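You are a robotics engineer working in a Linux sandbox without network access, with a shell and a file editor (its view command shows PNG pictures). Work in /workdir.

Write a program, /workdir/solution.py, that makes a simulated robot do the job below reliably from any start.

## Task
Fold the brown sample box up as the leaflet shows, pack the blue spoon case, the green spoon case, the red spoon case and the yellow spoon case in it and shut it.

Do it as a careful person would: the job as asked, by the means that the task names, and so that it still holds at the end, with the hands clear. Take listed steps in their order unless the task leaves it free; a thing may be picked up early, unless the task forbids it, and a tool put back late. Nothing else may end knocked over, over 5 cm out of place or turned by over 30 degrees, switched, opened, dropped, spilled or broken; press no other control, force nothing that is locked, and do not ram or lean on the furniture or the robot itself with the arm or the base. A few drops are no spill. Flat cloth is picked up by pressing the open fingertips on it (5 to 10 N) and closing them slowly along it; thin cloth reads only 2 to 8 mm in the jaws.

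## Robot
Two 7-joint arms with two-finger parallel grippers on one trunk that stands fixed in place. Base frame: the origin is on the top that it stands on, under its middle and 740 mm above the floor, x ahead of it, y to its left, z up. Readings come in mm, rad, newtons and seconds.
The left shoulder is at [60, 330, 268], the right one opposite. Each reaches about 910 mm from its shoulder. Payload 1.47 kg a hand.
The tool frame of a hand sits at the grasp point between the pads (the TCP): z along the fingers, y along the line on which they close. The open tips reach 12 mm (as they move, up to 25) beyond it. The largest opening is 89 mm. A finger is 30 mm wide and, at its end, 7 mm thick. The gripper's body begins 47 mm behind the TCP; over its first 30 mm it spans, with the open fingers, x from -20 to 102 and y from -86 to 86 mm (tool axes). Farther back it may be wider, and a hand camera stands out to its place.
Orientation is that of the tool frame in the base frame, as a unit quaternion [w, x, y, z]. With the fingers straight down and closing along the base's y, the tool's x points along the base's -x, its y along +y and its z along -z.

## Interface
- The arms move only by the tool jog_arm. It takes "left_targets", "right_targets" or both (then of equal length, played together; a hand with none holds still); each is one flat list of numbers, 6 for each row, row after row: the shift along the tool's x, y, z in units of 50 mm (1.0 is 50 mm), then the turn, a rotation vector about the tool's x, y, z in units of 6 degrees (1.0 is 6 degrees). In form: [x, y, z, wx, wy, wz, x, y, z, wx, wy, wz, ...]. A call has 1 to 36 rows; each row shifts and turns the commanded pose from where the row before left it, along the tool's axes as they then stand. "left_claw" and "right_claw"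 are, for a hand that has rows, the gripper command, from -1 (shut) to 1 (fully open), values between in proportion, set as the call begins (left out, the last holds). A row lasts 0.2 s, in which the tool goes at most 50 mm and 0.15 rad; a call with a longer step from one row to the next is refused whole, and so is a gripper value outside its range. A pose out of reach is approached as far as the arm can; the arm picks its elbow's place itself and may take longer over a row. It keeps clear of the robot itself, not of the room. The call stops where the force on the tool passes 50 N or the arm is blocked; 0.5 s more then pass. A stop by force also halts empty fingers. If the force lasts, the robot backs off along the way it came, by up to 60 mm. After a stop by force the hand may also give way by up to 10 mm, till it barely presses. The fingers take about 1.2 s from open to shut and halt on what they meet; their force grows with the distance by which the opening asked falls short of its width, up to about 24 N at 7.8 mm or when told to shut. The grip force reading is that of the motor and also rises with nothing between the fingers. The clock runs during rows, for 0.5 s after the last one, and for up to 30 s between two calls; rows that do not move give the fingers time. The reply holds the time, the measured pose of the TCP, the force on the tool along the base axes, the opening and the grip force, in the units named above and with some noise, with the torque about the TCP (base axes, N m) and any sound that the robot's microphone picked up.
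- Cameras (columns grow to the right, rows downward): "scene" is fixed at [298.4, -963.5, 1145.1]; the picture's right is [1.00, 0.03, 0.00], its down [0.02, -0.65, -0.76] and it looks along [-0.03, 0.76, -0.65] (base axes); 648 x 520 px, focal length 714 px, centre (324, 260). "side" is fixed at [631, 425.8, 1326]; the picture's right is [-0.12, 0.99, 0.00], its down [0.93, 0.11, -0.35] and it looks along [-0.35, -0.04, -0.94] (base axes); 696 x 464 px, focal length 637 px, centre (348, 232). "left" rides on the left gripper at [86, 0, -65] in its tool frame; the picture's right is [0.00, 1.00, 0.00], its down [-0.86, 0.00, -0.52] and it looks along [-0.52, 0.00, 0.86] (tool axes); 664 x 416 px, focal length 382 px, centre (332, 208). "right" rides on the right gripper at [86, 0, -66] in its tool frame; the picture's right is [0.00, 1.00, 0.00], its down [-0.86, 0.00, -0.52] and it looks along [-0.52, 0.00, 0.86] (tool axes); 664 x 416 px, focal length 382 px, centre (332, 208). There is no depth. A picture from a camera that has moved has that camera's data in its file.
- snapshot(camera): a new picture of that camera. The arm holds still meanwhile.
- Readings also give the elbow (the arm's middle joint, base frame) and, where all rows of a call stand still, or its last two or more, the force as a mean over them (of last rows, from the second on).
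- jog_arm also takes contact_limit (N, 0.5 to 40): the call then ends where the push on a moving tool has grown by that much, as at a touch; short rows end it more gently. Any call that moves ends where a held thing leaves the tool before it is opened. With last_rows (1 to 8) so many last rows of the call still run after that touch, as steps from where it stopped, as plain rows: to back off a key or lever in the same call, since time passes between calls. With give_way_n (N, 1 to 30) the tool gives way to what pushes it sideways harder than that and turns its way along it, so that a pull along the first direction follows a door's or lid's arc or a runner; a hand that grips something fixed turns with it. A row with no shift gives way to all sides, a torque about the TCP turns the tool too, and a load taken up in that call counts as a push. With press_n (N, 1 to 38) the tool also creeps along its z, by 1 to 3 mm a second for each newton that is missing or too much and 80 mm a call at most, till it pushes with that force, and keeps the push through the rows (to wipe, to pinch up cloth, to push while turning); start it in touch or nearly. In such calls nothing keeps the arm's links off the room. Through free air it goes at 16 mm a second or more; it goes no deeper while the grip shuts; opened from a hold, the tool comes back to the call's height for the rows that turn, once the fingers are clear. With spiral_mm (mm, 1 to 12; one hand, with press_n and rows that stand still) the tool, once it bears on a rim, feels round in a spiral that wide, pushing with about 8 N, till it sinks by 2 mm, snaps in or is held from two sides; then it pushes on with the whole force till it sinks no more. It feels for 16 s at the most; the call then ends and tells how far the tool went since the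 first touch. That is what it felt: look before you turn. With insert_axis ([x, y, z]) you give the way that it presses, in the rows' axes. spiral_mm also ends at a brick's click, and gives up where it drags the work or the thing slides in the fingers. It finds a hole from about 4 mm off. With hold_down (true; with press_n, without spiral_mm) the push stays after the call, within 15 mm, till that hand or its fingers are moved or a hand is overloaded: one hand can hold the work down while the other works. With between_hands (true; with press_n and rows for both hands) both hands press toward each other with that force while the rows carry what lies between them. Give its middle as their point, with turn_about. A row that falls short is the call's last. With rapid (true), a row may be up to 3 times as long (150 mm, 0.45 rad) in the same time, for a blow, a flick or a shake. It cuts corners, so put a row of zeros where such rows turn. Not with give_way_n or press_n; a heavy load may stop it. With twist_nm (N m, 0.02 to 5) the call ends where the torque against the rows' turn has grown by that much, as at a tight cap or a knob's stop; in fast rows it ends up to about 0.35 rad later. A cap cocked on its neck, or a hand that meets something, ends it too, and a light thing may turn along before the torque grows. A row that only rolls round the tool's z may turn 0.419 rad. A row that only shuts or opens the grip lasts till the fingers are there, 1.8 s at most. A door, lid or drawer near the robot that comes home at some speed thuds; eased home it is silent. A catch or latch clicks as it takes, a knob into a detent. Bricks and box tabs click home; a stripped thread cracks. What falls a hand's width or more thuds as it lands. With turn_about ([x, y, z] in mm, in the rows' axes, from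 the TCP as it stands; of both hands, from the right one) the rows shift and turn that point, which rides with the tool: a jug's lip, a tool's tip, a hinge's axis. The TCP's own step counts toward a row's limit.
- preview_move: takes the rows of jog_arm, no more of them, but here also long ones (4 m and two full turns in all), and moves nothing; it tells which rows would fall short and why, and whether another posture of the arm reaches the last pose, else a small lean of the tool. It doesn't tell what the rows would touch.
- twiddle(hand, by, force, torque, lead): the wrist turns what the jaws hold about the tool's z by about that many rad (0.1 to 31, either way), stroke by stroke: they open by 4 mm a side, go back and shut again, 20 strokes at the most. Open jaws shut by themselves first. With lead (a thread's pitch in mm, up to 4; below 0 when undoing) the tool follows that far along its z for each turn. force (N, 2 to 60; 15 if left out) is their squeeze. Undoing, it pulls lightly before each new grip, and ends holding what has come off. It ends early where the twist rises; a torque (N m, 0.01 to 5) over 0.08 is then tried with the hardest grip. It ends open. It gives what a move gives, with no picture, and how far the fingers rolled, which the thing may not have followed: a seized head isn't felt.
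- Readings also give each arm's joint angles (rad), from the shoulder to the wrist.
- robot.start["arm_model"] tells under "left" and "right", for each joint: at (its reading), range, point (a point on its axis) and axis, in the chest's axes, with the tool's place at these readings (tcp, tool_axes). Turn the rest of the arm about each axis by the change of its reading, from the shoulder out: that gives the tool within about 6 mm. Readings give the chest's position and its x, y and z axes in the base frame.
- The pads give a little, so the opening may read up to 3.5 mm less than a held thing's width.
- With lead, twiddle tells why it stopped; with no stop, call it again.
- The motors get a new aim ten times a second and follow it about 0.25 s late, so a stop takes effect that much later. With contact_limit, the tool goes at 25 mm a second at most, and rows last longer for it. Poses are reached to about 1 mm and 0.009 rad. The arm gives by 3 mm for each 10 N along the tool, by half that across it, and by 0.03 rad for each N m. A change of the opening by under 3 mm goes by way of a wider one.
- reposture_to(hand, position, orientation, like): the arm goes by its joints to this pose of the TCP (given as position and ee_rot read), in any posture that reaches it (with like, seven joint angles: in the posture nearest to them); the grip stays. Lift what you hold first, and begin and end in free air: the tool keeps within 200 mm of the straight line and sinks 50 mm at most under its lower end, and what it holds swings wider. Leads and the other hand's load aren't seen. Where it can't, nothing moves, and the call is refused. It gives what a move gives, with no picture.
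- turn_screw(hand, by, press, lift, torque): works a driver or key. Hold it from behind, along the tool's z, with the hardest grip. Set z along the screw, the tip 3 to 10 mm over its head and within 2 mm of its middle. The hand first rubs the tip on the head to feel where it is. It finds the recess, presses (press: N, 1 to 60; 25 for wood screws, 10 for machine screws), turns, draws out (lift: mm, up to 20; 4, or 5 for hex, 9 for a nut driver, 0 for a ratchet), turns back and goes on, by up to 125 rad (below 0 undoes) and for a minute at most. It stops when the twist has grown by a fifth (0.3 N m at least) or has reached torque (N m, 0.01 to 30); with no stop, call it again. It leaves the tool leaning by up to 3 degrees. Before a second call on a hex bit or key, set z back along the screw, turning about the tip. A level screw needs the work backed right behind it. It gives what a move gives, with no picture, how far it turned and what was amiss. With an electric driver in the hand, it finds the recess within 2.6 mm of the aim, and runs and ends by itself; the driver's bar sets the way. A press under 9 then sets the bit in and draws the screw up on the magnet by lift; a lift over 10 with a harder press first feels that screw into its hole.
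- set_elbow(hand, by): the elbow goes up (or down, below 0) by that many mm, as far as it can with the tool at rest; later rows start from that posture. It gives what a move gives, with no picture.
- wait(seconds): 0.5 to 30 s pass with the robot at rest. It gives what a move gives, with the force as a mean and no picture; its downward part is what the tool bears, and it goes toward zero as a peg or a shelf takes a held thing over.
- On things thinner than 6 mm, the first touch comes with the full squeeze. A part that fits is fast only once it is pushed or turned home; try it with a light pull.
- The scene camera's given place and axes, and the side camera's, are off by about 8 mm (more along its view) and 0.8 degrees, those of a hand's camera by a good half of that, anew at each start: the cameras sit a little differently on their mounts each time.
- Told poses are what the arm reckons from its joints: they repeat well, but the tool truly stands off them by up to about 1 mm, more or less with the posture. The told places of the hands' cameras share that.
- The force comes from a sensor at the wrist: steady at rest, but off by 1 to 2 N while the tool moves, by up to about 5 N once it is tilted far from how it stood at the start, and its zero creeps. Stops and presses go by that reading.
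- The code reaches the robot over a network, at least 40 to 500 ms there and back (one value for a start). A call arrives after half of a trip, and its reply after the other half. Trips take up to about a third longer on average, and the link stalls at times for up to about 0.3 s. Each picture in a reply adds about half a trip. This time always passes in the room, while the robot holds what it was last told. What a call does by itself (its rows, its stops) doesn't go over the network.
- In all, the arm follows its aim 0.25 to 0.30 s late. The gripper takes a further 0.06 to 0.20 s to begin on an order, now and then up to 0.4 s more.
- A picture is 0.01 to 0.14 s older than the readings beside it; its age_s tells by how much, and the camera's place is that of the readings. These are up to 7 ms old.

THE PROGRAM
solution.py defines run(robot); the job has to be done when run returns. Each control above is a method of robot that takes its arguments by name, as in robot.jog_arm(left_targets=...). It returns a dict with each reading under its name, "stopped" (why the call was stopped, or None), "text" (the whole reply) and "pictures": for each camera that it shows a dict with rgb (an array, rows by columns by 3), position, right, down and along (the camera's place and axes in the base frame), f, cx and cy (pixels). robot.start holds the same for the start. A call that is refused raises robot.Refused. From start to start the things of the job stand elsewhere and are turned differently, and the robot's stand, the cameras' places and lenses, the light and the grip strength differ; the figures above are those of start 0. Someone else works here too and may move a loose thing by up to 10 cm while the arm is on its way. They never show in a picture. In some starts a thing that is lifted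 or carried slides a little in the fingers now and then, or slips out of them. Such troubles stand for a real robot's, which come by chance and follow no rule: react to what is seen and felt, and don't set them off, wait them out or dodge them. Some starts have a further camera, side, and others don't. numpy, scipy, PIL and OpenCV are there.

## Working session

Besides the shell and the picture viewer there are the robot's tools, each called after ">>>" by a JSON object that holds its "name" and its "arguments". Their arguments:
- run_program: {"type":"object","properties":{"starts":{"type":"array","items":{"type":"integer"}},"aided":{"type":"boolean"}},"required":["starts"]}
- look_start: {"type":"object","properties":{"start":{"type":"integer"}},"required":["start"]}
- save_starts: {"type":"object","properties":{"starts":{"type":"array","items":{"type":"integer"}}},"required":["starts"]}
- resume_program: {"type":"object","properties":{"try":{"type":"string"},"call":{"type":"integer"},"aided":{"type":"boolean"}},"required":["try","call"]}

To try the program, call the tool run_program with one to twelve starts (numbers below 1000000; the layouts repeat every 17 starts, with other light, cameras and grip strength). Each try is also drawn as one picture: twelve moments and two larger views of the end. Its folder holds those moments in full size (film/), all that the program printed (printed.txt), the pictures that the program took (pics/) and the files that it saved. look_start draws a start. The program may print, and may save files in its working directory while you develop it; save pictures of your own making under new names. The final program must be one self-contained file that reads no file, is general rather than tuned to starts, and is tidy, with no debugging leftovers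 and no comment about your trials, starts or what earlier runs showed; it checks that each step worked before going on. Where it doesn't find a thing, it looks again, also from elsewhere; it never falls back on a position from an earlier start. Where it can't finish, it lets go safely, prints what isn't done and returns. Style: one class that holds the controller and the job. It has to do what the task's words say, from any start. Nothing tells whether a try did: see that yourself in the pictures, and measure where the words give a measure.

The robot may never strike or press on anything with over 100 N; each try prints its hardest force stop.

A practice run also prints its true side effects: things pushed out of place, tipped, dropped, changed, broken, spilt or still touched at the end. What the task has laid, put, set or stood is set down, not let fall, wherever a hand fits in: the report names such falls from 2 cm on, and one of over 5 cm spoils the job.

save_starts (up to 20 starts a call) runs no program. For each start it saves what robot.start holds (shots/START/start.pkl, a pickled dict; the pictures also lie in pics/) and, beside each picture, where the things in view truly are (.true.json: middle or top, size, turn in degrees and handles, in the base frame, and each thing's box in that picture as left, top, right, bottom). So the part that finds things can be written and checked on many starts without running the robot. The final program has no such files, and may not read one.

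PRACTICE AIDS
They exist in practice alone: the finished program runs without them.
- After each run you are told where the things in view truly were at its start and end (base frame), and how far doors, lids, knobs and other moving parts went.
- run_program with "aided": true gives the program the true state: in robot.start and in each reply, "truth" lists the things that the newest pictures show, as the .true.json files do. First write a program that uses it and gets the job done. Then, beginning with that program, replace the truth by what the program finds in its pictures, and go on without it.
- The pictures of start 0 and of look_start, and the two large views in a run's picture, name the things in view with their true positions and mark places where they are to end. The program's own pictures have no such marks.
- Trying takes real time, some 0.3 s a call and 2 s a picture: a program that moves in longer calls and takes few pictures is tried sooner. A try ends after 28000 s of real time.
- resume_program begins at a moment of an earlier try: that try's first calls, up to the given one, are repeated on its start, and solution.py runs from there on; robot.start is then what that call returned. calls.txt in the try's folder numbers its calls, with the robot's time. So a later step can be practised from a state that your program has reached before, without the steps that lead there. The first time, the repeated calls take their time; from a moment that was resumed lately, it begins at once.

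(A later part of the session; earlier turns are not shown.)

```bash
cd /workdir; cat src/c_motion.py src/e_plan.py
```

```text
    # ------------------------------------------------------------------ moving the arms

    def pose(self, hand):
        w, x, y, z = self.last[hand + '_ee_rot']
        return np.array(self.last[hand + '_position'], float), Rotation.from_quat([x, y, z, w]).as_matrix()

    def joints(self, hand):
        return np.array(self.last[hand + '_joint angles'], float)

    def gap(self, hand):
        return self.last[hand + '_finger_gap']

    def force(self, hand):
        """The force on the tool since it was last tared, in the box frame."""
        return (np.array(self.last[hand + '_ft_force'], float) - self.zero[hand]) @ yaw(self.place[2])

    def tare(self, hand):
        self.zero[hand] = np.array(self.last[hand + '_ft_force'], float)

    def jog(self, paths, step=40.0, gaps=None, rest=0, limit=None):
        """Move hands through lists of poses; a hand without any keeps its aim, and so its push."""
        ways = {hand: subdivided([self.aim[hand], *paths.get(hand, ())], step) for hand in HANDS}
        count = max(map(len, ways.values())) + rest
        ways = {hand: way + way[-1:] * (count - len(way)) for hand, way in ways.items()}
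        extra = {hand + '_claw': float(np.clip(2 * gap / FULL_GAP - 1, -1, 1)) for hand, gap in (gaps or {}).items()}
        if limit:
            extra['contact_limit'] = limit
        for first in range(0, count - 1, 36):
            targets = {hand + '_targets': rows(way[first:first + 37]) for hand, way in ways.items()}
            self.last = self.robot.jog_arm(**targets, **extra)
            self.clicks += self.last['text'].count('click')
            eased = re.search(r'row (\d+).*left the tool', self.last['stopped'] or '')
            if eased and not any(self.load.values()):  # card that gives way between the fingers ends a call too
                self.aim = {hand: self.pose(hand) for hand in HANDS}
                left = min(first + int(eased[1]) + 1, count - 1)
                return self.jog({hand: way[left:] for hand, way in ways.items()}, step, None, 0, limit)
            if self.last['stopped']:
                break
        self.arrive({hand: path[-1] for hand, path in paths.items()})

    def arrive(self, goals):
        """Note the new aims, or raise if the last call was stopped or fell short of them."""
        trouble = self.last['stopped']
        for hand, goal in goals.items():
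            self.aim[hand] = goal
            short = norm(self.pose(hand)[0] - goal[0])
            if not trouble and short > 6 + .35 * norm(self.last[hand + '_ft_force']):
                trouble = 'the %s hand stayed %.0f mm short of its aim' % (hand, short)
        if trouble:
            self.aim = {hand: self.pose(hand) for hand in HANDS}
            raise Trouble(trouble)

    def go(self, hand, poses, gap=None, **options):
        """Move one hand through poses of the box frame."""
        self.jog({hand: [placed(self.place, pose) for pose in poses]},
                 gaps=None if gap is None else {hand: gap}, **options)

    def nudge(self, hand, by, **options):
        """Shift one hand's aim along the axes of the box frame."""
        self.jog({hand: [moved(self.aim[hand], yaw(self.place[2]) @ by)]}, **options)

    def grip(self, gaps):
        """Open or shut hands and give the fingers time."""
        change = max((abs(gap - self.gap(hand)) for hand, gap in gaps.items()), default=0)
        if change > 1:
            self.jog({}, gaps=gaps, rest=2 + int(change / 14))

    def rise(self, hands=HANDS, height=HOVER):
        self.jog({hand: [above(self.aim[hand], height)] for hand in hands}, step=25)

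    # ------------------------------------------------------------------ reach and clearance

    def links(self, hand, joints):
        """TCP, tool axes, wrist and elbow for a stack of joint angles."""
        q = np.atleast_2d(joints) * MIRROR[hand]
        upper = Rotation.from_euler('ZYZ', q[:, :3])
        lower = upper * Rotation.from_euler('YZ', q[:, 3:5] * (1, 0))
        last = lower * Rotation.from_euler('ZY', q[:, 4:6])
        elbow = self.shoulder[hand] + upper.apply(UPPER_ARM)
        wrist = elbow + lower.apply(FOREARM)
        turns = (last * Rotation.from_rotvec(np.outer(q[:, 6] + np.pi, UP))).as_matrix()
        return wrist + last.apply(WRIST), turns, wrist, elbow

    def posture(self, hand, points, turns, passing=False):
        """For stacked poses with the elbow up: the links, the joint angles and the margin of reach.

        In poses that are only passed, the wrist may straighten: the arm then swings its elbow aside.
        """
        shoulder, fingers = self.shoulder[hand], turns[:, :, 2]
        upper, lower = norm(UPPER_ARM), norm(FOREARM)
        back = points - fingers * WRIST[2]
        outward = unit((back - shoulder) * (1, 1, 0))
        aside = unit(outward - fingers * dot(outward, fingers)[:, None])
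        for _ in range(4):
            wrist = back + aside * WRIST[0]
            span, level = norm(wrist - shoulder), unit((wrist - shoulder) * (1, 1, 0))
            corner = np.arccos(np.clip((upper ** 2 + span ** 2 - lower ** 2) / (2 * upper * span), -1, 1))
            rise = np.arcsin((wrist - shoulder)[:, 2] / span) + corner
            elbow = shoulder + upper * (level * np.cos(rise)[:, None] + UP * np.sin(rise)[:, None])
            fall = np.arctan2((wrist - elbow)[:, 2], dot(wrist - elbow, level)) + np.arctan(FOREARM[0] / FOREARM[2])
            forearm = level * np.cos(fall)[:, None] + UP * np.sin(fall)[:, None]
            across = forearm - fingers * dot(forearm, fingers)[:, None]
            bend = dot(across, aside)
            aside = unit(aside + 2 * unit(across) * np.sign(bend)[:, None])
        roll = np.arctan2(dot(aside, turns[:, :, 1]), dot(aside, turns[:, :, 0]))
        pitch = np.arctan2(UPPER_ARM[2], UPPER_ARM[0]) - rise
        sideways, hinge = np.cross(UP, level), np.cross(aside, fingers)
        joints = np.stack([np.radians(bearing(level)), pitch, 0 * pitch, np.pi / 2 - pitch - fall,
                           np.arctan2(dot(np.cross(sideways, hinge), forearm), dot(sideways, hinge)),
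                           np.arctan2(bend, dot(forearm, fingers)), -roll], -1) * MIRROR[hand]
        wrist_margin = np.where(passing & (bend < .3), 99, np.minimum(100 * (2.9 - abs(roll)), 250 * (bend - .12)))
        margin = np.min([span - 150, 632 - span, dot(wrist - shoulder, outward) - 60, wrist_margin], axis=0)
        return (points, turns, wrist, elbow), joints, margin

    def balls(self, hand, links, gap):
        """The middles of the balls that stand for an arm, those of the hand first."""
        points, turns, wrist, elbow = links
        local = HAND[:, :3] + np.outer(HAND[:, 4], V) * gap
        arm = [wrist + (elbow - wrist) * t for t in (0, .25, .5, .75, 1)] + [(elbow + self.shoulder[hand]) / 2]
        return np.concatenate([points[:, None] + local @ turns.transpose(0, 2, 1), np.stack(arm, 1)], 1)

    def balls_at(self, hand, poses, gap):
        return self.balls(hand, self.posture(hand, *stack(poses))[0], gap)

    def balls_now(self, hand):
        return self.balls(hand, self.pose_links(hand), self.gap(hand))

    def pose_links(self, hand):
        return stack([self.pose(hand)]) + self.links(hand, self.joints(hand))[2:]

    def clearance(self, balls, first=0):
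        """How far each stack of balls keeps from the room's things, from this ball on, and from the robot's feet."""
        cells = np.moveaxis((balls - MAP_CORNER) / CELL, -1, 0)
        clear = ndimage.map_coordinates(self.field, cells, order=1, mode='nearest')
        clear[:, :first] = np.inf
        clear[:, :len(HAND)] = np.minimum(clear[:, :len(HAND)], self.off_feet(balls[:, :len(HAND)]))
        return (clear - RADII).min(1)

    def off_feet(self, points):
        """How far points stay from the arms' columns, their flanges and the plugs behind them."""
        x, y, z = np.moveaxis(points, -1, 0)
        ahead, aside = x - self.shoulder['left'][0], abs(y) - self.shoulder['left'][1]
        column = np.hypot(ahead, aside) - np.interp(z, (20, 45, 170, 210), (FOOT_RADIUS, 49, 49, FOOT_RADIUS))
        return np.minimum(column, np.sqrt((ahead + 70) ** 2 + aside ** 2 + (z - 25) ** 2) - 35)

    def room(self, hand, points, turns, gap=0.0, first=0):
        """For stacked poses, the lesser of the margin of reach and the clearance."""
        links, _, margin = self.posture(hand, points, turns)
        return np.minimum(margin, self.clearance(self.balls(hand, links, gap), first))

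    @staticmethod
    def apart(mine, theirs, hands=True):
        """The clearance between two arms, for each posture of one against each of the other."""
        a, b = mine.reshape(-1, 3), theirs.reshape(-1, 3)
        off = np.sqrt(np.maximum(dot(a, a)[:, None] + dot(b, b) - 2 * a @ b.T, 0))
        off = off.reshape(*mine.shape[:2], *theirs.shape[:2])
        if not hands:
            off[:, :WRIST_BALLS, :, :WRIST_BALLS] = np.inf
        return (off - RADII[:, None, None] - RADII).min(axis=(1, 3))

    # ------------------------------------------------------------------ travelling

    def route(self, hand, start, joints, goal, other):
        """Poses to pass on a free way up, across by the joints and down, or None."""
        box = cKDTree(spread(self.place, edges(self.folds))) if self.place is not None else None

        def free(balls):
            off = (box.query(balls)[0] - RADII).min(1) - self.load[hand] if box else np.full(len(balls), 99.0)
            return np.array([self.clearance(balls), self.apart(balls, other)[:, 0], off]).min(1)

        ends = np.r_[self.balls(hand, self.links(hand, joints), self.gap(hand)), self.balls_at(hand, [goal], self.gap(hand))]
        needed = np.minimum(free(ends) - 4, (0, 15, 20))
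        foot = self.shoulder[hand] * (1, 1, 0)
        detours = [(0, None), *itertools.product((.5, 0, 1), (400, 300, 235, 500))]
        for (share, radius), height in itertools.product(detours, (HOVER, 190, LOOKOUT)):
            way = [above(start, height), above(goal, height)]
            if radius:
                middle = self.links(hand, (1 - share, share) @ self.posture(hand, *stack(way))[1])
                way.insert(1, (foot + unit((middle[0][0] - foot) * (1, 1, 0)) * radius + UP * height, middle[1][0]))
            _, stops, margin = self.posture(hand, *stack([start, *way, goal]))
            rise = stops[1] - stops[0]
            stops[:2] = joints, joints + rise * (abs(rise).max() < 1)
            passed = np.concatenate([np.linspace(a, b, 12) for a, b in zip(stops, stops[1:])])
            links = self.links(hand, passed)
            if margin[1:-1].min() >= min(0, margin[[0, -1]].min()) - 5 and links[0][12:-12, 2].min() > HOVER - 25 \
                    and np.all(free(self.balls(hand, links, self.gap(hand))) >= needed):
                return way + [goal]
        return None

    def follow(self, hand, way):
        """Take a route: straight up, across by the joints where it is far, and straight down."""
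        if norm(way[0][0] - self.aim[hand][0]) > 2:
            self.jog({hand: way[:1]}, step=25)
        for pose in way[1:-1]:
            like = self.posture(hand, *stack([pose]))[1][0]
            if abs(like - self.joints(hand)).max() < .3:
                self.jog({hand: [pose]})
                continue
            x, y, z, w = Rotation.from_matrix(pose[1]).as_quat().tolist()
            self.aim[OTHER[hand]] = self.pose(OTHER[hand])
            try:
                self.last = self.robot.reposture_to(hand=hand, position=pose[0].tolist(), orientation=[w, x, y, z],
                                                    like=like.tolist())
            except self.robot.Refused as refusal:
                raise NoWay('the %s arm was refused its way: %s' % (hand, refusal))
            self.arrive({hand: pose})
        if norm(way[-1][0] - way[-2][0]) > 2:
            self.jog({hand: way[-1:]}, step=25)

    def rests(self, hand, avoid):
        """Poses in which an arm may wait clear of some postures of the other, the best first."""
        foot = self.shoulder[hand] * (1, 1, 0)
        roll = self.joints(hand)[6] * MIRROR[hand][6]
        poses = [(foot + heading(angle) * radius + UP * height, axes(-UP, heading(angle - np.degrees(turn))))
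                 for angle in range(-90, 91, 15) for radius in (270, 330, 400) for height in (170, 250)
                 for turn in (np.clip(roll, -2.6, 2.6), 0, 1.5, -1.5)]
        links, joints, margin = self.posture(hand, *stack(poses))
        balls = self.balls(hand, links, self.gap(hand))
        room, apart = np.minimum(margin, self.clearance(balls)), self.apart(balls, avoid).min(1)
        merit = np.minimum(apart, 90) + np.minimum(room, 25) - 10 * abs(joints - self.joints(hand)).sum(1)
        return [poses[i] for i in np.argsort(-merit) if room[i] > 3 and apart[i] > 5][:1]

    def travel(self, goals, later=()):
        """Bring hands to poses of the base frame; an idle arm also makes way for the later poses of the other."""
        goals = dict(goals)
        ends = {hand: self.balls_at(hand, [goal, *later], self.gap(hand)) for hand, goal in goals.items()}
        for hand in HANDS:
            if hand not in goals and self.apart(self.balls_now(hand), ends[OTHER[hand]]).min() < 40:
                goals.update({hand: pose for pose in self.rests(hand, ends[OTHER[hand]])})
        asides = [[(hand, pose) for pose in self.rests(
            hand, np.concatenate([self.balls_now(OTHER[hand]), ends.get(OTHER[hand], self.balls_now(OTHER[hand]))]))]
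            for hand in HANDS]
        for before in ([], *asides, asides[0] + asides[1], asides[1] + asides[0]):
            for order in itertools.permutations(goals.items()):
                at = {hand: (self.aim[hand], self.joints(hand)) for hand in HANDS}
                balls, legs = {hand: self.balls_now(hand) for hand in HANDS}, []
                for hand, goal in before + list(order):
                    end = self.balls_at(hand, [goal], self.gap(hand))
                    way = self.apart(end, balls[OTHER[hand]]).min() > -3 and self.route(
                        hand, *at[hand], goal, balls[OTHER[hand]])
                    if not way:
                        break
                    legs.append((hand, way))
                    at[hand], balls[hand] = (goal, self.posture(hand, *stack([goal]))[1][0]), end
                else:
                    for hand, way in legs:
                        self.follow(hand, way)
                    return
        raise NoWay('there is no free way for the arms')

    # ------------------------------------------------------------------ the ways to do each step

    def steps(self):
        """What is still to do, in its order: a name, a function for its stances and one that does it."""
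        creases = [(self.crease_stances, self.crease)]
        steps = [*itertools.product(['left side', 'right side'], creases),
                 *itertools.product([name for name in PANELS if 'ear' in name], [(self.ear_stances, self.tuck_ear)]),
                 ('front wall', (self.front_stances, self.roll_front)),
                 *itertools.product(['left wing', 'right wing', 'flap'], creases),
                 *itertools.product(HUES, [(self.case_stances, self.pack)]),
                 ('back wall', (self.back_stances, self.raise_back)),
                 ('lid', (self.lid_stances, self.shut_lid))]
        return [(name, *functions) for name, functions in steps if name not in self.done]

    def crease_stances(self, name):
        _, crease, out, corners = PANELS[name]
        along, length = np.cross(UP, out), ((corners - np.array(crease)) @ out[:2]).max()
        ways = []
        for shift in (0,) if 'wing' in name else (0, -32, 32):
            origin = np.r_[crease, 0] + along * shift
            for camera, other in itertools.product((along, -along), repeat=2):
                at = upright(origin, out, camera)
                hold = holding(origin - out * (114 if name == 'flap' else 140), -out, other)
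                ways.append(stance([at(length + 14, 0), at(-28, 8)], [hold], at=at, out=out, length=length))
        return ways

    def ear_stances(self, name):
        _, crease, out, _ = PANELS[name]
        side = V * np.sign(crease[1])
        sweep = []
        for angle in np.linspace(-50, 165, 18):
            face = out * sin(angle) + side * cos(angle)
            sweep.append(out * 63.5 + side * 91.5 + UP * 16 + 36 * (out * cos(angle) - side * sin(angle))
                         + face * (1.5 + 15 * abs(face[0]) + 12 * abs(face[1])))
        return [stance([tip_pose(point, -UP, camera) for point in sweep[::5] + sweep[-1:]],
                       [holding(U * shift - side * 50, -side, other)], path=[tip_pose(p, -UP, camera) for p in sweep])
                for shift in (0, -25, 25) for camera, other in itertools.product((U, -U), repeat=2)]

    def front_stances(self, name):
        ways = []
        for side in (V, -V):
            edge, at = upright(113.5 * U + 15 * side, U, side), upright(30 * side, U, side)
            ways.append(stance([edge(66, 0), at(167, 110), at(56, 8)], [holding(-25 * U - 48 * side, -U, -side)],
                               gaps=(40, 0), edge=edge, at=at))
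        return ways

    def grasps(self, colour):
        """For each hand, the most upright ways to take a case by its width: the case's place and the pose in its frame."""
        found, least = [], {}
        for lean, tilt, turn, hand in itertools.product((0, 15, -15, 28, -28, 40, -40), (0, 8, -8), (0, 180), HANDS):
            case, tips = self.cases[colour] + UP * turn, (-8 * sin(lean), 0, GRASP_HEIGHT + 15 * abs(sin(lean)))
            held, taken = (tip_pose(tips, leaning(U, lean) + V * sin(a), U, CASE_WIDTH) for a in (0, tilt))
            pose, slant = placed(case, taken), abs(lean) + abs(tilt)
            room = self.room(hand, *stack([pose, self.approach(pose), above(pose, HOVER)]), GRASP_GAP, LINK_BALLS)
            if room.min() > 0 and slant <= least.setdefault(hand, slant):
                found.append((hand, case, taken, held))
        return found

    @staticmethod
    def approach(grasp):
        return above(moved(grasp, -90 * grasp[1][:, 2]), HOVER)

    def case_stances(self, name):
        ways = []
        for hand, case, taken, held in self.grasps(name):
            for slot, turn in itertools.product(set(range(len(SLOTS))) - set(self.slots.values()), (90, -90)):
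                pose = placed(SLOTS[slot] + UP * turn, moved(held, -UP))
                if pose[1][1, 2] * SLOTS[slot][1] > -5:
                    ways.append(stance([pose], gaps=(44, 0), hands=[hand], case=case, taken=taken, slot=slot))
        return ways

    def back_stances(self, name):
        ways = []
        for camera, other in itertools.product((V, -V), repeat=2):
            pinch = [tip_pose(LID_PIVOT + 169.5 * rising(angle) + 14 * rising(87 + .8 * angle),
                              leaning(U, .8 * angle - 3), camera) for angle in range(0, 46, 5)]
            push = [pushing(LID_PIVOT + (169 - angle / 12) * rising(angle), 30 - max(0, angle - 50) / 2, camera, 25)
                    for angle in [12, *range(20, 96, 5)]]
            ways.append(stance([pinch[0], pinch[-1], moved(push[0], -32 * U), push[8], push[-1]],
                               [tip_pose(PINCH, -UP, other)], gaps=(24, 24), pinch=pinch, push=push))
        return ways

    def lid_stances(self, name):
        def stop(u, z):
            pose = tip_pose((u, 0, z), leaning(U, 22), U, 80)
            return moved(pose, 15 * pose[1][:, 0])

        ways = []
        for camera in (V, -V):
            def press(lid, u=3.5, camera=camera):
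                pose = tip_pose((u, 0, 48.5 + ((u + 66.5) * cos(lid) + 1.5) / sin(lid)), leaning(-U, 30), camera, 84)
                return moved(pose, -42 * rising(150))

            push = []
            for angle in np.linspace(16, 68, 14):
                share = np.clip((2 * angle - 60) / 50, 0, 1)
                low = pushing(lid_end(angle, angle), 30, camera, 27, 84)
                high = pushing(lid_end(angle, angle) - 36.5 * rising(2 * angle) + 1.5 * rising(2 * angle - 90), 30, camera, 0, 84)
                push.append(moved(low, share * (high[0] - low[0])))
            ways.append(stance([moved(push[0], -20 * U), push[7], press(90)], [stop(81, 33.5), stop(53, 68)],
                               gaps=(84, 80), push=push, press=press, stop=stop))
        return ways

    # ------------------------------------------------------------------ where a step can be done

    def arm_at(self, hand, poses, gap, places):
        """For each place of the box: the least margin of an arm that comes down and passes these poses, and its balls."""
        poses = [above(poses[0], HOVER), *poses]
        points, turns = stack(poses)
        points = spread(places, points)
        turns = (yaw(places[:, 2])[:, None] @ turns).reshape(-1, 3, 3)
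        links, joints, margin = self.posture(hand, points.reshape(-1, 3), turns, np.tile(np.arange(len(poses)) > 1, len(places)))
        balls = self.balls(hand, links, gap)
        margin = np.minimum(margin, self.clearance(balls)).reshape(points.shape[:2])
        margin = np.where(points[..., 2] < 32, np.minimum(margin, self.support(points) - 10), margin).min(1)
        joints = joints.reshape(*points.shape[:2], 7)
        margin[np.any((abs(joints - joints[:, :1])[..., 6] > 3) & (joints[..., 5] > .3), axis=1)] = -99
        return margin, balls.reshape(*points.shape[:2], *balls.shape[1:])

    def leeway(self, name, ways, places, enough=25):
        """The margin of each way and hand for a step at each place of the box, till one has enough; and those options."""
        options = [(way, hand) for way in ways for hand in way.hands]
        margins = np.full((len(options) + 1, len(places)), -99.0)
        limit = np.minimum(self.support(places) - 60, 40)
        if family(name):
            points = spread(places, edges(self.folds, family(name)))
            limit = np.min([limit, self.off_robot(points).min(1), self.off_things(points).min(1) - 2], axis=0)
        for row, (way, hand) in zip(margins, options):
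            left = np.flatnonzero((limit > 0) & (margins.max(0) < enough))
            if len(left):
                margin, mine = self.arm_at(hand, way.work, way.gaps[0], places[left])
                keep = margin > 0
                left, margin, mine = left[keep], np.minimum(margin, limit[left])[keep], mine[keep]
            if len(left) and way.hold:
                held, theirs = self.arm_at(OTHER[hand], way.hold, way.gaps[1], places[left])
                margin = np.minimum(margin, held)
                for k in np.flatnonzero(margin > 0):
                    apart = self.apart(mine[k], theirs[k], hands=False)
                    margin[k] = min(margin[k], apart[:2, 0].min(), apart[:, 1:].min())
            if len(left):
                row[left] = margin
        return margins, options

    def is_barred(self, places):
        """Which places are near one where the step in hand has failed."""
        offs = places[:, None] - np.reshape(self.barred, (-1, 3))
        return np.any(np.hypot(norm(offs[..., :2]), 2 * wrap(offs[..., 2])) < 55, axis=1)

    def off_robot(self, points):
        """How far points, and what lies under them, stay from the arms' feet and from the pole."""
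        pole = norm(points[..., :2] - np.clip(points[..., :1], -25, 35) * (points[..., 2:] > 52) * (1, 0)) - 50
        return np.minimum(self.off_feet(points * (1, 1, 0)), pole)

    def off_things(self, points):
        cells = np.moveaxis((points - MAP_CORNER)[..., :2] / CELL, -1, 0)
        return ndimage.map_coordinates(self.ground, cells, order=1, mode='nearest')

    # ------------------------------------------------------------------ moving the box

    def handles(self):
        """Poses in which a hand can move the box: a pinch of a standing wall or, while there is none, a press."""
        if 'front wall' in self.done:
            return [tip_pose(PINCH, -UP, camera) for camera in (V, -V)]
        poses = []
        for name in [name for name in CREASED if name in self.done][:2]:
            _, crease, out, _ = PANELS[name]
            wall = out * cos(self.folds[name]) + UP * sin(self.folds[name])
            poses += [tip_pose(np.r_[crease, CARD / 2] + 18 * wall, -wall, np.cross(way, out)) for way in (UP, -UP)]
        return poses or [tip_pose((u, 0, CARD), -UP, camera) for u in (0, -175) for camera in (U, -U, V, -V)]

    def way_out(self, places, shape, failed):
        """The costs and the predecessors of ways from the box's place; layer 0 is for a box that is let go."""
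        here = np.argmin(norm(places - self.place))
        outline = np.r_[edges(self.folds, spacing=30), [0 * U, -175 * U]]
        points = spread(places, outline)
        gaps = np.array([self.off_things(points).min(1) - 12, self.support(points).min(1) / 2 + 50,
                         self.off_robot(points[:, outline[:, 2] > 15]).min(1, initial=99) - 8])
        allowed = np.all(gaps > np.minimum(gaps[:, [here]] - 3, 0), axis=0)
        toll = 1 + np.maximum(20 - gaps, 0).sum(0) / 6 + np.maximum(-self.off_robot(points).min(1), 0) / 25
        grips = list(itertools.product(HANDS, self.handles()))
        layers = np.zeros((len(grips) + 1, len(places)), bool)
        layers[0] = allowed
        for layer, (hand, pose) in zip(layers[1:], grips):
            layer[allowed] = self.arm_at(hand, [pose], 24, places[allowed])[0] > 2
        layers[failed, here] = False
        nodes = np.arange(layers.size).reshape(layers.shape)
        links = [(nodes[0][layer], own[layer], np.full(layer.sum(), 200.0)) for layer, own in zip(layers[1:], nodes[1:])]
        cells = np.arange(len(places)).reshape(shape)
        for step in [step for step in itertools.product((-1, 0, 1), repeat=3) if step > (0, 0, 0)]:
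            onward = np.roll(cells, step, (0, 1, 2)).ravel()
            length = norm((places[onward] - places)[:, :2])
            layer, start = np.nonzero(layers[1:] & layers[1:, onward] & (length < 50) & (shape[2] > abs(step[2])))
            cost = np.hypot(length[start], 30 * step[2]) * np.maximum(toll[start], toll[onward[start]])
            links.append((nodes[layer + 1, start], nodes[layer + 1, onward[start]], cost))
        first, second, cost = map(np.concatenate, zip(*links))
        graph = sparse.csr_matrix((cost, (first, second)), (layers.size, layers.size))
        costs, before = dijkstra(graph, directed=False, indices=here, return_predecessors=True)
        return costs[:len(places)] + 60 * toll, before, grips

    def opening(self, steps):
        """The steps with the first crease in front to which the flat blank can be brought."""
        for name in sorted(CREASED, key=lambda name: self.tries[name] // 3):
            order = sorted(steps, key=lambda step: step[0] != name)
            with suppress(Trouble):
                if self.leeway(name, order[0][1](name), self.place[None])[0].max() > 0 or self.plan_move(order):
                    return order
        raise Trouble('there is no place for the flat box where a crease can be reached')

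    def plan_move(self, steps, failed=()):
        """A way to where most of the next steps can be done: its first grip and leg, and whether that leg is all."""
        x, y, angle = self.place
        turns = np.arange(0, 360 if self.done else 1, 10)  # a press cannot turn the flat blank
        places = grid(np.arange(x % 25 - 50, 600, 25), np.arange(y % 25 - 675, 675, 25), angle + turns)
        shape, places = places.shape[:3], places.reshape(-1, 3)
        costs, before, grips = self.way_out(places, shape, list(failed))
        goals = np.flatnonzero(np.isfinite(costs) & (before[:len(places)] >= 0) & ~self.is_barred(places))
        least = np.full(len(places), 25.0)
        for number, (name, stances, _) in enumerate(steps):
            margin = self.leeway(name, stances(name), places[goals])[0].max(0)
            needed = 8 if number or not (margin > 1).any() else min(8, margin.max() - 1)
            if not (margin > needed).any():
                if not number:
                    raise Trouble('there is no place for the box where the %s can be reached' % name)
                break
            least[goals] = np.minimum(least[goals], margin)
            goals = goals[margin > needed]
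        way = [goals[np.argmin(costs[goals] - 40 * least[goals])]]
        while before[way[0]] >= 0:
            way.insert(0, before[way[0]])
        layer = way[1] // len(places)
        leg = places[[node % len(places) for node in itertools.takewhile(lambda n: n // len(places) == layer, way[1:])]]
        leg[:, 2] = np.unwrap(leg[:, 2], period=360)
        leg[1:-1] = (leg[:-2] + 2 * leg[1:-1] + leg[2:]) / 4
        return layer, *grips[layer - 1], leg, len(leg) == len(way) - 2
```

```bash
cd /workdir; cat src/d_vision.py src/g_job.py src/h_run.py
```

```text
    # ------------------------------------------------------------------ pictures

    def snap(self, hand):
        """A picture of a hand's camera, with what the robot hides in it marked."""
        picture = self.robot.snapshot(camera=hand)['pictures'][hand]
        shot = SimpleNamespace(
            hand=hand, rgb=np.asarray(picture['rgb']), eye=np.array(picture['position'], float), f=picture['f'],
            axes=np.column_stack([picture['right'], picture['down'], picture['along']]),
            centre=np.array([picture['cx'], picture['cy']]) - .5, warmth=None,
            balls={name: self.balls_now(name)[0] for name in HANDS})
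        red, green, blue = cv2.split(cv2.blur(np.float32(shot.rgb), (3, 3)))
        dark = (np.maximum(red, blue) < 62) & (red - blue < .3 * (red + 10))
        dark = cv2.morphologyEx(np.uint8(dark), cv2.MORPH_OPEN, np.ones((7, 7)))
        rays = unit(self.rays(shot, grid(*map(range, dark.shape[::-1]))[::2, ::2])).astype(np.float32)
        column = [(shoulder * (1, 1, 0) + UP * z, FOOT_RADIUS + 4)
                  for shoulder in self.shoulder.values() for z in range(0, 300, 35)]
        pole = [(U * x + UP * z, r) for x, z, r in ((0, 0, 52), (0, 40, 56), (45, 85, 50), (-35, 85, 50))]
        held = [(self.pose(hand)[0] + 20 * self.pose(hand)[1][:, 2], 42)] * bool(self.load[hand])
        hidden = np.zeros(rays.shape[:2], bool)
        for middle, radius in [*zip(shot.balls[OTHER[hand]], RADII + 8), *column, *pole, *held]:
            off = middle - shot.eye
            hidden |= rays @ off.astype(np.float32) > np.sqrt(max(dot(off, off) - radius ** 2, 0))
        hidden = cv2.resize(hidden.T.astype(np.uint8), dark.shape[::-1], interpolation=cv2.INTER_NEAREST)
        shot.hidden = (cv2.dilate(dark, np.ones((7, 7))) | hidden) > 0
        return shot

    def camera(self, shot, mounts=None):
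        """Where a picture was taken from and the camera's axes, with the error of its mount taken out."""
        mount = (self.mounts if mounts is None else mounts)[HANDS.index(shot.hand)]
        return shot.eye + shot.axes @ mount[:3], shot.axes @ Rotation.from_rotvec(mount[3:], degrees=True).as_matrix()

    def rays(self, shot, pixels, mounts=None):
        flat = (pixels - shot.centre) / shot.f
        return np.concatenate([flat, np.ones_like(flat[..., :1])], -1) @ self.camera(shot, mounts)[1].T

    def pixels(self, shot, points):
        eye, turn = self.camera(shot)
        local = (points - eye) @ turn
        return shot.centre + shot.f * local[..., :2] / np.maximum(local[..., 2:], 1e-3)

    def sample(self, shot, image, points):
        """An image's values where rows of points are seen; NaN outside it."""
        pixels = np.clip(self.pixels(shot, points), -9, 9999).astype(np.float32)
        return cv2.remap(image, pixels, None, cv2.INTER_LINEAR, borderValue=np.nan)

    @staticmethod
    def cast(eye, rays, height=0.0):
        """Where rays from an eye meet a level plane."""
        return eye + rays * (eye[2] - height) / np.maximum(-rays[..., 2:], .08 * norm(rays)[..., None])

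    def balanced(self, shot):
        return cv2.GaussianBlur(shot.rgb.astype(np.float32) + 4, (0, 0), .7) / self.tints[shot.hand]

    def warmth(self, shot):
        """How much browner than grey each pixel is: about 0.5 on card, 0 on the table, NaN where hidden."""
        if shot.warmth is None:
            red, green, blue = np.moveaxis(self.balanced(shot), -1, 0)
            warmth = np.log(red / blue)
            share = (green - blue) / np.maximum(red - blue, 1)
            other = cv2.blur(((warmth > .3) & ((share < .25) | (warmth > 1.25))).astype(np.float32), (5, 5)) > .5
            shot.warmth = np.where(shot.hidden | other, np.nan, np.clip(warmth, -.05, .8)).astype(np.float32)
        return shot.warmth

    def balance(self, shots):
        """Take each camera's colour cast from the grey that fills most of its pictures."""
        for hand in {shot.hand for shot in shots}:
            colours = np.concatenate([shot.rgb[::6, ::6].reshape(-1, 3) for shot in shots if shot.hand == hand]) + 4.0
            ratios = np.log(colours / colours[:, 1:2])[colours[:, 1] > 80]
            grey = np.zeros(3)
            for reach in (.25, .12, .08):
                grey = np.median(ratios[abs(ratios - grey).max(1) < reach], axis=0)
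            self.tints[hand] = np.exp(grey).astype(np.float32)

    # ------------------------------------------------------------------ finding the box

    def shadow(self, eye, place, folds):
        """The corners of each panel as cast on the table from an eye."""
        return [self.cast(eye, spread(place, corners) - eye)[:, :2] for corners in panels(folds).values()]

    @staticmethod
    def raster(polygons, corner, size, cell):
        mask = np.zeros(size, np.uint8)
        for polygon in polygons:
            hull = cv2.convexHull(np.int32(np.round((polygon - corner)[:, ::-1] / cell * 16)))
            cv2.fillConvexPoly(mask, hull, 1, shift=4)
        return mask

    def plan_view(self, shot, corner, size, cell):
        """A picture laid on the table: 1 for card, -1 for anything else, 0 where hidden or too far."""
        ground = grid(np.arange(size[0]) * cell + corner[0], np.arange(size[1]) * cell + corner[1], [0])[:, :, 0]
        card = np.nan_to_num(np.clip((self.sample(shot, self.warmth(shot), ground) - .2) / .08, -1, 1))
        return card * (norm(ground - shot.eye) < 2.3 * shot.eye[2])

    def search(self, shots):
        """Put the box where its outline from above covers the most card."""
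        cell, size = 5.0, (260, 400)
        card = sum(self.plan_view(shot, MAP_CORNER, size, cell) for shot in shots)
        card = np.clip(card, -1, 1).astype(np.float32)
        best = 0.0
        for angle in range(0, 360, 4):
            outline = [spread((0, 0, angle), corners)[:, :2] for corners in panels(self.folds).values()]
            mask = self.raster(outline, -60 * cell, (121, 121), cell)
            score = cv2.filter2D(card, -1, mask.astype(np.float32), borderType=cv2.BORDER_CONSTANT) / mask.sum()
            if score.max() > best:
                best = score.max()
                self.place = np.r_[MAP_CORNER[:2] + cell * np.array(np.unravel_index(score.argmax(), size)), angle]
        return best

    def scan(self, shots, states):
        """Take whichever of these sets of crease angles explains the pictures best."""
        corner, size, cell = self.place[:2] - 360, (360, 360), 2.0
        cards = [(self.camera(shot)[0], self.plan_view(shot, corner, size, cell)) for shot in shots]
        scores = [sum((card * self.raster(self.shadow(eye, self.place, {**self.folds, **state}), corner, size, cell)).sum()
                      for eye, card in cards) for state in states]
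        self.folds.update(states[int(np.argmax(np.array(scores) - .5 * np.arange(len(states))))])

    def contour(self, shot, reach):
        """Points of the box's silhouette, as shares of pairs of corners, and the card's edge seen near each."""
        eye = self.camera(shot)[0]
        polygons = self.shadow(eye, self.place, self.folds)
        corners, pairs, first = np.concatenate(polygons), [], 0
        for polygon in polygons:
            hull = cv2.convexHull(np.float32(polygon), returnPoints=False)[:, 0] + first
            first += len(polygon)
            for a, b in zip(hull, np.roll(hull, -1)):
                count = min(int(norm(corners[b] - corners[a]) / 6), 40)
                pairs += [(a, b, (k + .5) / count) for k in range(count)]
        a, b, share = (np.array(column) for column in zip(*pairs))
        points = corners[a] + (corners[b] - corners[a]) * share[:, None]
        normals = unit(corners[b] - corners[a])[:, ::-1] * (1, -1)
        mask = self.raster(polygons, self.place[:2] - 500, (1000, 1000), 1.0)
        outer = ~np.any([mask[tuple(np.clip(np.round(points + normals * d - self.place[:2] + 500), 0, 999).astype(int).T)]
                         for d in (2, 5)], axis=0)
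        offsets = np.arange(-reach - 3, reach + 3.1, .5)
        lines = points[:, None] + normals[:, None] * offsets[:, None]
        lines = np.concatenate([lines, 0 * lines[..., :1]], -1)
        windows = np.lib.stride_tricks.sliding_window_view(self.sample(shot, self.warmth(shot), lines), 13, axis=1)
        inside, outside = windows[..., :6].mean(2), windows[..., 7:].mean(2)
        drop = np.where((inside > .16) & (outside < np.clip(inside / 2, .1, .3)), inside - outside, 0)
        found = np.argmax(drop * np.exp(-(offsets[6:-6] / reach) ** 2 * (.7 if reach > 6 else .1)), axis=1)
        rows = np.arange(len(points))
        shown = outer & (norm(points - eye[:2]) < 1.9 * eye[2]) & np.isfinite(drop + inside + outside)[:, len(offsets) // 2 - 6]
        good = shown & (drop[rows, found] > .12) & np.isfinite(inside + outside)[rows, np.minimum(found + 2, drop.shape[1] - 1)]
        return SimpleNamespace(a=a[good], b=b[good], share=share[good, None], normals=normals[good], shown=shown.sum(),
                               pixels=self.pixels(shot, lines[rows, found + 6])[good],
                               close=(abs(offsets[found + 6])[good] < 2.6).sum())

    def fit(self, shots, creases=(), reaches=(12, 6, 4), calibrate=False, slack=20.0, doubt=0.0):
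        """Fit the box's place, some creases and, if asked, the cameras' mounts; gives the share of outline that fits."""
        spreads = np.r_[slack, slack, .4 * slack, np.full(len(creases), 8.0), np.tile([3, 3, 7, .35, .35, .35], 2 * calibrate)]
        prior = np.r_[self.place, [self.folds.get(name, 0.0) for name in creases], np.zeros(12 * calibrate)]
        values = np.r_[prior[:3 + len(creases)], self.mounts.ravel()[:12 * calibrate]]

        def unpack(x):
            return (x[:3], {**self.folds, **dict(zip(creases, x[3:]))}, x[-12:].reshape(2, 6) if calibrate else self.mounts)

        def misses(x):
            place, folds, mounts = unpack(x)
            corners, parts = spread(place, np.concatenate(list(panels(folds).values()))), []
            for shot, seen in zip(shots, contours):
                eye = self.camera(shot, mounts)[0]
                model = self.cast(eye, corners[seen.a] * (1 - seen.share) + corners[seen.b] * seen.share - eye)
                miss = model - self.cast(eye, self.rays(shot, seen.pixels, mounts))
                parts.append(dot(miss[:, :2], seen.normals) * np.minimum(1, 350 / norm(model - eye)))
            miss = np.concatenate(parts) / scale
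            return np.r_[np.sign(miss) * np.sqrt(np.log1p(miss ** 2)), 2 * (x - prior) / spreads]

        for reach in reaches:
            contours, scale = [self.contour(shot, reach) for shot in shots], reach / 4
            values = least_squares(misses, values, x_scale=spreads, max_nfev=12).x
            self.place, self.folds, self.mounts = unpack(values)
        contours = [self.contour(shot, 4) for shot in shots]
        return (sum(seen.close for seen in contours) + doubt * 15) / (sum(seen.shown for seen in contours) + 15)

    # ------------------------------------------------------------------ finding the cases

    def sight_case(self, shot, colour):
        """How well a picture shows a case, a dark outline round its colour and a pale spoon, and where."""
        def slopes(image):
            return np.dstack([cv2.Sobel(np.float32(image), cv2.CV_32F, *order) / 8 for order in ((1, 0), (0, 1))])

        def match(image, template):
            return cv2.filter2D(image, -1, np.float32(template), borderType=cv2.BORDER_CONSTANT)

        hue, saturation, value = np.moveaxis(cv2.cvtColor(self.balanced(shot) / 255, cv2.COLOR_RGB2HSV), -1, 0)
        low, high, vivid = HUES[colour]
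        tinge = np.clip(1.5 * saturation / vivid - .5, 0, 1) * ((hue - low) % 360 < high - low) * (value > .09)
        labels, _ = ndimage.label(cv2.dilate(np.uint8(cv2.blur(tinge, (3, 3)) > .6), np.ones((9, 9))))
        eye, best, steps = self.camera(shot)[0], (0.0, None), np.arange(-80.0, 81)
        for label in np.argsort(-np.bincount(labels.ravel())[1:])[:4] + 1:
            points = self.cast(eye, self.rays(shot, np.argwhere(labels == label)[:, ::-1]), 13.0)
            middle, extent = (points.min(0) + points.max(0)) / 2, np.ptp(points, axis=0).max()
            if not 25 < extent < 170 or norm(middle - eye) > 1.7 * eye[2] or self.support(middle) < 0:
                continue
            plane = middle + grid(steps, steps, [0])[:, :, 0]
            seen = np.nan_to_num(self.sample(shot, tinge, plane))
            edge = np.nan_to_num(slopes(-np.log(self.sample(shot, value * (1 - saturation) + .06, plane))))
            edge /= norm(edge)[..., None] + .04
            for angle in range(0, 180, 3):
                corners = spread((*middle[:2], angle), CASE_CORNERS)
                whole, spoon = (self.raster([self.cast(eye, points - eye, 13.0)[:, :2]], middle[:2] - 55, (111, 111), 1.0)
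                                for points in (corners, middle + (corners - middle) * (.3, .2, 0) + 6 * UP))
                outline = slopes(cv2.GaussianBlur(np.float32(whole), (0, 0), .8))
                score = sum(match(edge[..., k], outline[..., k]) for k in (0, 1)) / norm(outline).sum()
                score *= np.clip(5 * match(seen, whole / whole.sum() - .5 * spoon / spoon.sum()), 0, 1)
                if score.max() > best[0]:
                    best = score.max(), np.r_[plane[np.unravel_index(score.argmax(), score.shape)][:2], angle]
        return best

    def spot_cases(self, shots, colours):
        """Note where these cases are; gives those that were seen."""
        sights = {colour: max((self.sight_case(shot, colour) for shot in shots), key=lambda sight: sight[0])
                  for colour in colours}
        seen = {colour: place for colour, (score, place) in sights.items() if score > .42}
        self.cases.update(seen)
        return set(seen)

    # ------------------------------------------------------------------ mapping the room

    def depth(self, first, second):
        """Points on the edges that two pictures of one camera, a step apart, both show."""
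        (eye, turn), (other_eye, other_turn) = self.camera(first), self.camera(second)
        across = unit(other_eye - eye)
        common = axes(turn[:, 2] - across * dot(turn[:, 2], across), across)
        size = first.hidden.shape[::-1] if abs(dot(across, turn[:, 0])) > .7 else first.hidden.shape
        lens, level_lens = (np.array([[first.f, 0, x], [0, first.f, y], [0, 0, 1]])
                            for x, y in (first.centre, np.divide(size, 2)))
        warps = [level_lens @ common.T @ own @ np.linalg.inv(lens) for own in (turn, other_turn)]
        greys = [cv2.warpPerspective(cv2.GaussianBlur(cv2.cvtColor(shot.rgb, cv2.COLOR_RGB2GRAY), (0, 0), .9), warp, size,
                                     borderMode=cv2.BORDER_REPLICATE) for shot, warp in zip((first, second), warps)]
        matcher = cv2.StereoSGBM_create(0, 160, 7, P1=200, P2=800, disp12MaxDiff=1, preFilterCap=63,
< truncated lines 233-240 >
...other_hidden[rows, np.maximum(matched, 0)] == 0)
        rows, columns = rows[keep], columns[keep]
        rays = np.c_[columns, rows, np.ones(len(rows))] @ np.linalg.inv(level_lens).T @ common.T
        points = eye + rays * (first.f * norm(other_eye - eye) / shifts[rows, columns])[:, None]
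        return points[(points[:, 2] > -12) & (norm(points - eye) < 700)]

    def robot_parts(self):
        """Points that fill the pole between the arms, its foot and its bracket."""
        points = grid(np.arange(-80, 81, CELL), np.arange(-50, 51, CELL), np.arange(0, 450, CELL)).reshape(-1, 3)
        x, y, z = points.T
        return points[(np.hypot(x, y) < np.where(z < 70, 50, 25)) | ((abs(y) < 35) & (z > 60) & (z < 110))]

    def chart(self, points, inside):
        """Make the fields of distance from things and from where a wall might stand."""
        def distances(solids):
            cells = np.round((solids - MAP_CORNER) / CELL).astype(int)
            empty = np.ones(MAP_SHAPE, bool)
            empty[tuple(cells[np.all((cells >= 0) & (cells < MAP_SHAPE), axis=1)].T)] = False
            return ndimage.distance_transform_edt(empty, CELL)

        self.inside = np.concatenate([self.inside, inside])
        walls = ConvexHull(self.inside[:, :2]).equations
        ground = MAP_CORNER[:2] + CELL * grid(*map(range, MAP_SHAPE[:2]))
        within = -(ground @ walls[:, :2].T + walls[:, 2]).max(-1)
        self.things = points
        self.field = np.minimum(distances(np.concatenate([points, self.robot_parts()])), within[..., None])
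        self.ground = np.minimum(cKDTree(points[:, :2]).query(ground)[0], within)

    @staticmethod
    def discs(middles, radii):
        return (np.asarray(middles)[:, None] + heading(np.arange(0, 360, 15)) * np.reshape(radii, (-1, 1, 1))).reshape(-1, 3)

    def table_edges(self, points):
        """Long straight lines at the table's height with the robot and the box on one side, as half-planes."""
        stands = np.array([self.place, *self.shoulder.values(), *self.cases.values()])[:, :2]
        cells = np.unique(np.round(points[:, :2] / 6), axis=0) * 6
        lines = []
        for _ in range(8):
            normals = heading(np.arange(0, 180, .5))[:, :2]
            votes = np.array([np.histogram(cells @ normal, 800, (-1600, 1600))[0] for normal in normals])
            votes = ndimage.convolve1d(votes, [1, 2, 1], axis=1)
            turn, step = np.unravel_index(votes.argmax(), votes.shape)
            normal, offset = normals[turn], step * 4.0 - 1598
            on = abs(cells @ normal - offset) < 9
            along = np.unique(np.round(cells[on] @ (normal[::-1] * (1, -1)) / 20))
            cells = cells[~on]
            if len(along) < 8:
                break
            sides = np.sign(offset - stands @ normal)
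            if np.ptp(along) >= 13 and abs(sides.sum()) == len(sides):
                lines.append(np.r_[-normal, offset] * sides[0])
        return np.reshape(lines, (-1, 3))

    def map_room(self, triples):
        """Sort what the stereo pictures show into the robot, the box, the table's edges and other things."""
        clouds = []
        for middle, *others in triples:
            points = np.concatenate([self.depth(middle, other) for other in others])
            off = np.min([(norm(points[:, None] - balls) - RADII).min(1) for balls in middle.balls.values()], axis=0)
            clouds.append(points[off > 25])
        points = np.concatenate(clouds)
        points = points[self.off_robot(points) > 12]
        corner, size = self.place[:2] - 500, (500, 500)
        outline = [spread(self.place, corners)[:, :2] for corners in panels(self.folds).values()]
        on_box = cv2.dilate(self.raster(outline, corner, size, 2.0), np.ones((9, 9)))
        points = points[on_box[tuple(np.clip((points[:, :2] - corner) / 2, 0, 499).astype(int).T)] == 0]
        cells, index, counts = np.unique(np.round(points / 6), axis=0, return_inverse=True, return_counts=True)
        points = np.stack([np.bincount(index.ravel(), column) for column in points.T], -1) / counts[:, None]
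        crowd = np.array([counts[near].sum() for near in cKDTree(points).query_ball_point(points, 18)])
        extent = cKDTree(points).query_ball_point(points, 40, return_length=True)
        tall = (points[:, 2] > 9) & (crowd > 60) & (extent > 25)
        alone = cKDTree(np.r_[points[tall, :2], [[0, 0]]]).query(points[:, :2])[0] > 14
        self.table = self.table_edges(points[alone & (points[:, 2] < 9)])
        things = points[tall | ~alone & (crowd > 60) & (abs(points[:, 2] - 8) < 12)]
        things = things[(self.support(things) > 12) | (things[:, 2] > 20)]
        things[:, 2] = np.maximum(things[:, 2], 0)
        tree = cKDTree(things[:, :2])
        _, groups = connected_components(tree.sparse_distance_matrix(tree, 15))
        things = things[np.isin(groups, groups[self.off_robot(things) > 75])]
        unseen = things[things[:, 2] > 100, None] + UP * np.arange(20, 160, 20)[:, None]
        work = np.r_[spread(self.place, edges(self.folds)), np.reshape(list(self.cases.values()), (-1, 3))]
        self.chart(np.r_[things, unseen.reshape(-1, 3)], np.r_[things, self.discs(work, 150)])

    def support(self, points):
        """How far points lie inside the table's edges."""
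        return (points[..., :2] @ self.table[:, :2].T + self.table[:, 2]).min(-1, initial=999)

    # ------------------------------------------------------------------ looking round

    def lookouts(self, hand, targets):
        """Free poses to look down from, and which of the targets each shows."""
        spots = grid(np.arange(0, 520, 50), np.arange(-700, 701, 50), [LOOKOUT]).reshape(-1, 3)
        turns = np.array([axes(-UP, heading(angle)) for angle in range(0, 360, 30)])
        points, turns = np.repeat(spots, len(turns), 0), np.tile(turns, (len(spots), 1, 1))
        free = np.min([self.room(hand, points + turns @ step, turns) for step in (0 * U, *STEREO_STEPS)], axis=0) > 10
        points, turns = points[free], turns[free]
        eyes = points + turns @ CAMERA_PLACE
        sight = targets - eyes[:, None]
        local = sight @ (turns @ CAMERA_AXES)
        right, down = np.moveaxis(local[..., :2] / np.maximum(local[..., 2:], 1), -1, 0)
        shown = (abs(right) < .72) & (down > -.42) & (down < np.where(abs(right) < .25, .08, .4))
        for foot in (*self.shoulder.values(), 0 * U):
            flat, off = sight[..., :2], foot[:2] - eyes[:, None, :2]
            nearest = flat * np.clip(dot(off, flat) / np.maximum(dot(flat, flat), 1), 0, 1)[..., None]
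            shown &= norm(nearest - off) > FOOT_RADIUS
        return list(zip(points, turns)), shown

    def views(self, targets, hands=HANDS, again=.1):
        """Go to one lookout after the other, each the best for what is least seen yet; yields the hand."""
        options = [(hand, pose, shown) for hand in hands for pose, shown in zip(*self.lookouts(hand, targets))]
        weights = np.ones((len(options), len(targets)))
        shown = np.array([option[2] for option in options]).reshape(weights.shape)
        sides = np.array([option[1][1][:, 0] for option in options])
        for _ in range(min(len(options), 16)):
            far = np.array([norm(pose[0] - self.aim[hand][0]) for hand, pose, _ in options])
            best = int(np.argmax((weights * shown).sum(1) * (1 - far / 4000)))
            hand, pose, seen = options[best]
            gain = (weights[best] * seen).mean()
            alike = (1 + sides @ sides[best]) / 2
            weights[:, seen] *= (again + (1 - again) * again * (1 - alike))[:, None]
            try:
                self.travel({hand: pose})
            except Trouble:
                self.aim = {name: self.pose(name) for name in HANDS}
                weights[best] = 0
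                continue
            yield hand, gain

    def stereo(self, hand):
        """Three pictures of a hand's camera: from where it is and from a step along each of its picture's axes."""
        start, shots = self.aim[hand], [self.snap(hand)]
        for step in STEREO_STEPS:
            self.jog({hand: [moved(start, start[1] @ step)]}, rest=1)
            shots.append(self.snap(hand))
        return shots

    # ------------------------------------------------------------------ the job

    def survey(self):
        """Look round the table, find the box and the cases, and map what else stands there."""
        self.grip(dict.fromkeys(HANDS, 0))
        triples = []
        for hand, gain in self.views(AREA):
            triples.append(self.stereo(hand))
            if gain < .05 or len(triples) > 7:
                break
        shots = [triple[0] for triple in triples]
        self.balance(shots)
        if self.search(shots) < .4:
            self.find_box()
        self.fit(shots, reaches=(24, 12, 6))
        self.spot_cases(shots, HUES)
        self.map_room(triples)
        self.map_room(triples + self.calibrate(shots))
        self.find_cases(set(HUES) - set(self.spot_cases(shots, HUES)))

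    def calibrate(self, shots=()):
        """Find how each hand's camera sits from pictures of the box from several sides; gives those pictures."""
        outline = spread(self.place, edges(self.folds)) * (1, 1, 0)
        triples = [self.stereo(hand) for hand in HANDS
                   for _, gain in itertools.islice(self.views(outline, [hand], again=.5), 2) if gain > .25]
        own = [triple[0] for triple in triples]
        share = self.fit([*shots, *own], list(self.folds), (12, 12, 6, 4), calibrate=True)
        self.calibrated = len(own) == 4 and share > .6
        return triples

    def look(self, hands, states=({},), doubt=0.0, **options):
        """Fit the box to new pictures, in the best of some states of its creases; raises if it is not seen there."""
        shots, place = [self.snap(hand) for hand in hands], self.place
        self.scan(shots, states)
        folds, held = dict(self.folds), ROLLED if self.folds.get('inner wall', 0) > 80 else ()
        loose = [name for name in folds if name not in held and not ('ear' in name and folds[name] > 70)]
        if self.fit(shots, loose, doubt=doubt, **options) < .45:
            self.place, self.folds = place, folds
            raise Trouble('the box is not where it was')

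    def confirm(self, hands, slack=10.0):
        """Make sure that the box has stayed in its place, as far as these hands' cameras show it."""
        place = self.place
        self.look(hands, doubt=1.0, slack=slack, reaches=(12, 6, 4) if slack > 5 else (6, 4))
        if norm((self.place - place) * (1, 1, 2)) > 15:
            raise Trouble('the box has moved')

    def locate(self, hands=HANDS, states=({},)):
        """Find the box again after it may have moved."""
        try:
            self.look(hands, states, reaches=(24, 12, 6, 4))
        except Trouble:
            self.find_box()
            self.look(HANDS, states, doubt=1.0)

    def find_box(self):
        """Look for the box from where the hands are, then from elsewhere."""
        near = [] if self.place is None else [self.discs(spread(self.place, edges(self.folds, spacing=80)) * (1, 1, 0), 60)]
        shots = []
        for hand, _ in itertools.chain([(hand, 0) for hand in HANDS],
                                       *(itertools.islice(self.views(area), 5) for area in [*near, AREA])):
            shots.append(self.snap(hand))
            if len(shots) > 1 and self.search(shots[-4:]) > .5 and self.fit(shots[-4:], reaches=(24, 12, 6, 4)) > .6:
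                return
        raise Trouble('the box is nowhere to be seen')

    def find_cases(self, colours):
        """Look for cases, first round the others and then all over the table."""
        near = [self.discs(np.array(list(self.cases.values())) * (1, 1, 0), 80)] if self.cases else []
        views = itertools.chain(*(itertools.islice(self.views(area), count) for area, count in zip([*near, AREA], (4, 9))))
        while colours:
            hand, _ = next(views, (None, 0))
            if not hand:
                break
            colours = colours - set(self.spot_cases([self.snap(hand)], colours))
        if colours - set(self.cases):
            raise Trouble('a case is nowhere to be seen: ' + ', '.join(colours))

    def attempt(self, steps):
        """Do the next step in the way that has most room, or move the box where there is none."""
        name, stances, act = steps[0]
        self.find_cases(set(HUES) - set(self.cases) - self.done)
        for _ in range(4):
            margins, options = self.leeway(name, stances(name), self.place[None], enough=99)
            ranked = sorted((self.effort(*option) - 4 * min(margin, 20), number)
                            for number, (margin, option) in enumerate(zip(margins[:, 0], options)) if margin > 0)
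            if ranked and not self.is_barred(self.place[None])[0]:
                for _, number in np.roll(ranked[:4], -(self.tries[name] // 2), axis=0):
                    with suppress(NoWay):
                        return act(name, *options[int(number)])
                self.barred.append(self.place)
            self.move_box(steps)
            if not self.calibrated:
                self.calibrate()
        raise Trouble('the box does not come to a place where the %s can be reached' % name)

    def effort(self, way, hand):
        """How far the arms have to turn to take up a stance."""
        return sum(5 * abs(self.posture(name, *stack([placed(self.place, poses[0])]))[1][0] - self.joints(name)).sum()
                   for name, poses in ((hand, way.work), (OTHER[hand], way.hold)) if poses)

    def withdraw(self):
        """Let go and rise, whatever the hands were doing; a hand that holds the box down goes last."""
        for hand in sorted(HANDS, key=lambda hand: -self.gap(hand)):
            with suppress(Trouble):
                if 1 < self.gap(hand) < 45 and self.aim[hand][0][2] < HOVER - 1:
                    self.grip({hand: self.gap(hand) + 16})
                self.let_go([hand])

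    def run(self):
        try:
            self.survey()
            while steps := self.steps():
                steps = steps if self.done else self.opening(steps)
                name = steps[0][0]
                try:
                    self.attempt(steps)
                    self.barred = []
                except Trouble as trouble:
                    self.tries[name] += 1
                    if self.tries[name] > 7:
                        raise
                    print('Trying the %s again: %s.' % (name, trouble))
                    self.withdraw()
                    self.locate(HANDS, [{}, *outcomes(name)])
                    self.barred = [self.place] if self.tries[name] == 4 else []
            print('The box is folded, packed and shut.')
        except Trouble as trouble:
            print('Not done: %s (%s).' % (', '.join(step[0] for step in self.steps()), trouble))
        self.withdraw()


def run(robot):
    Job(robot).run()
```

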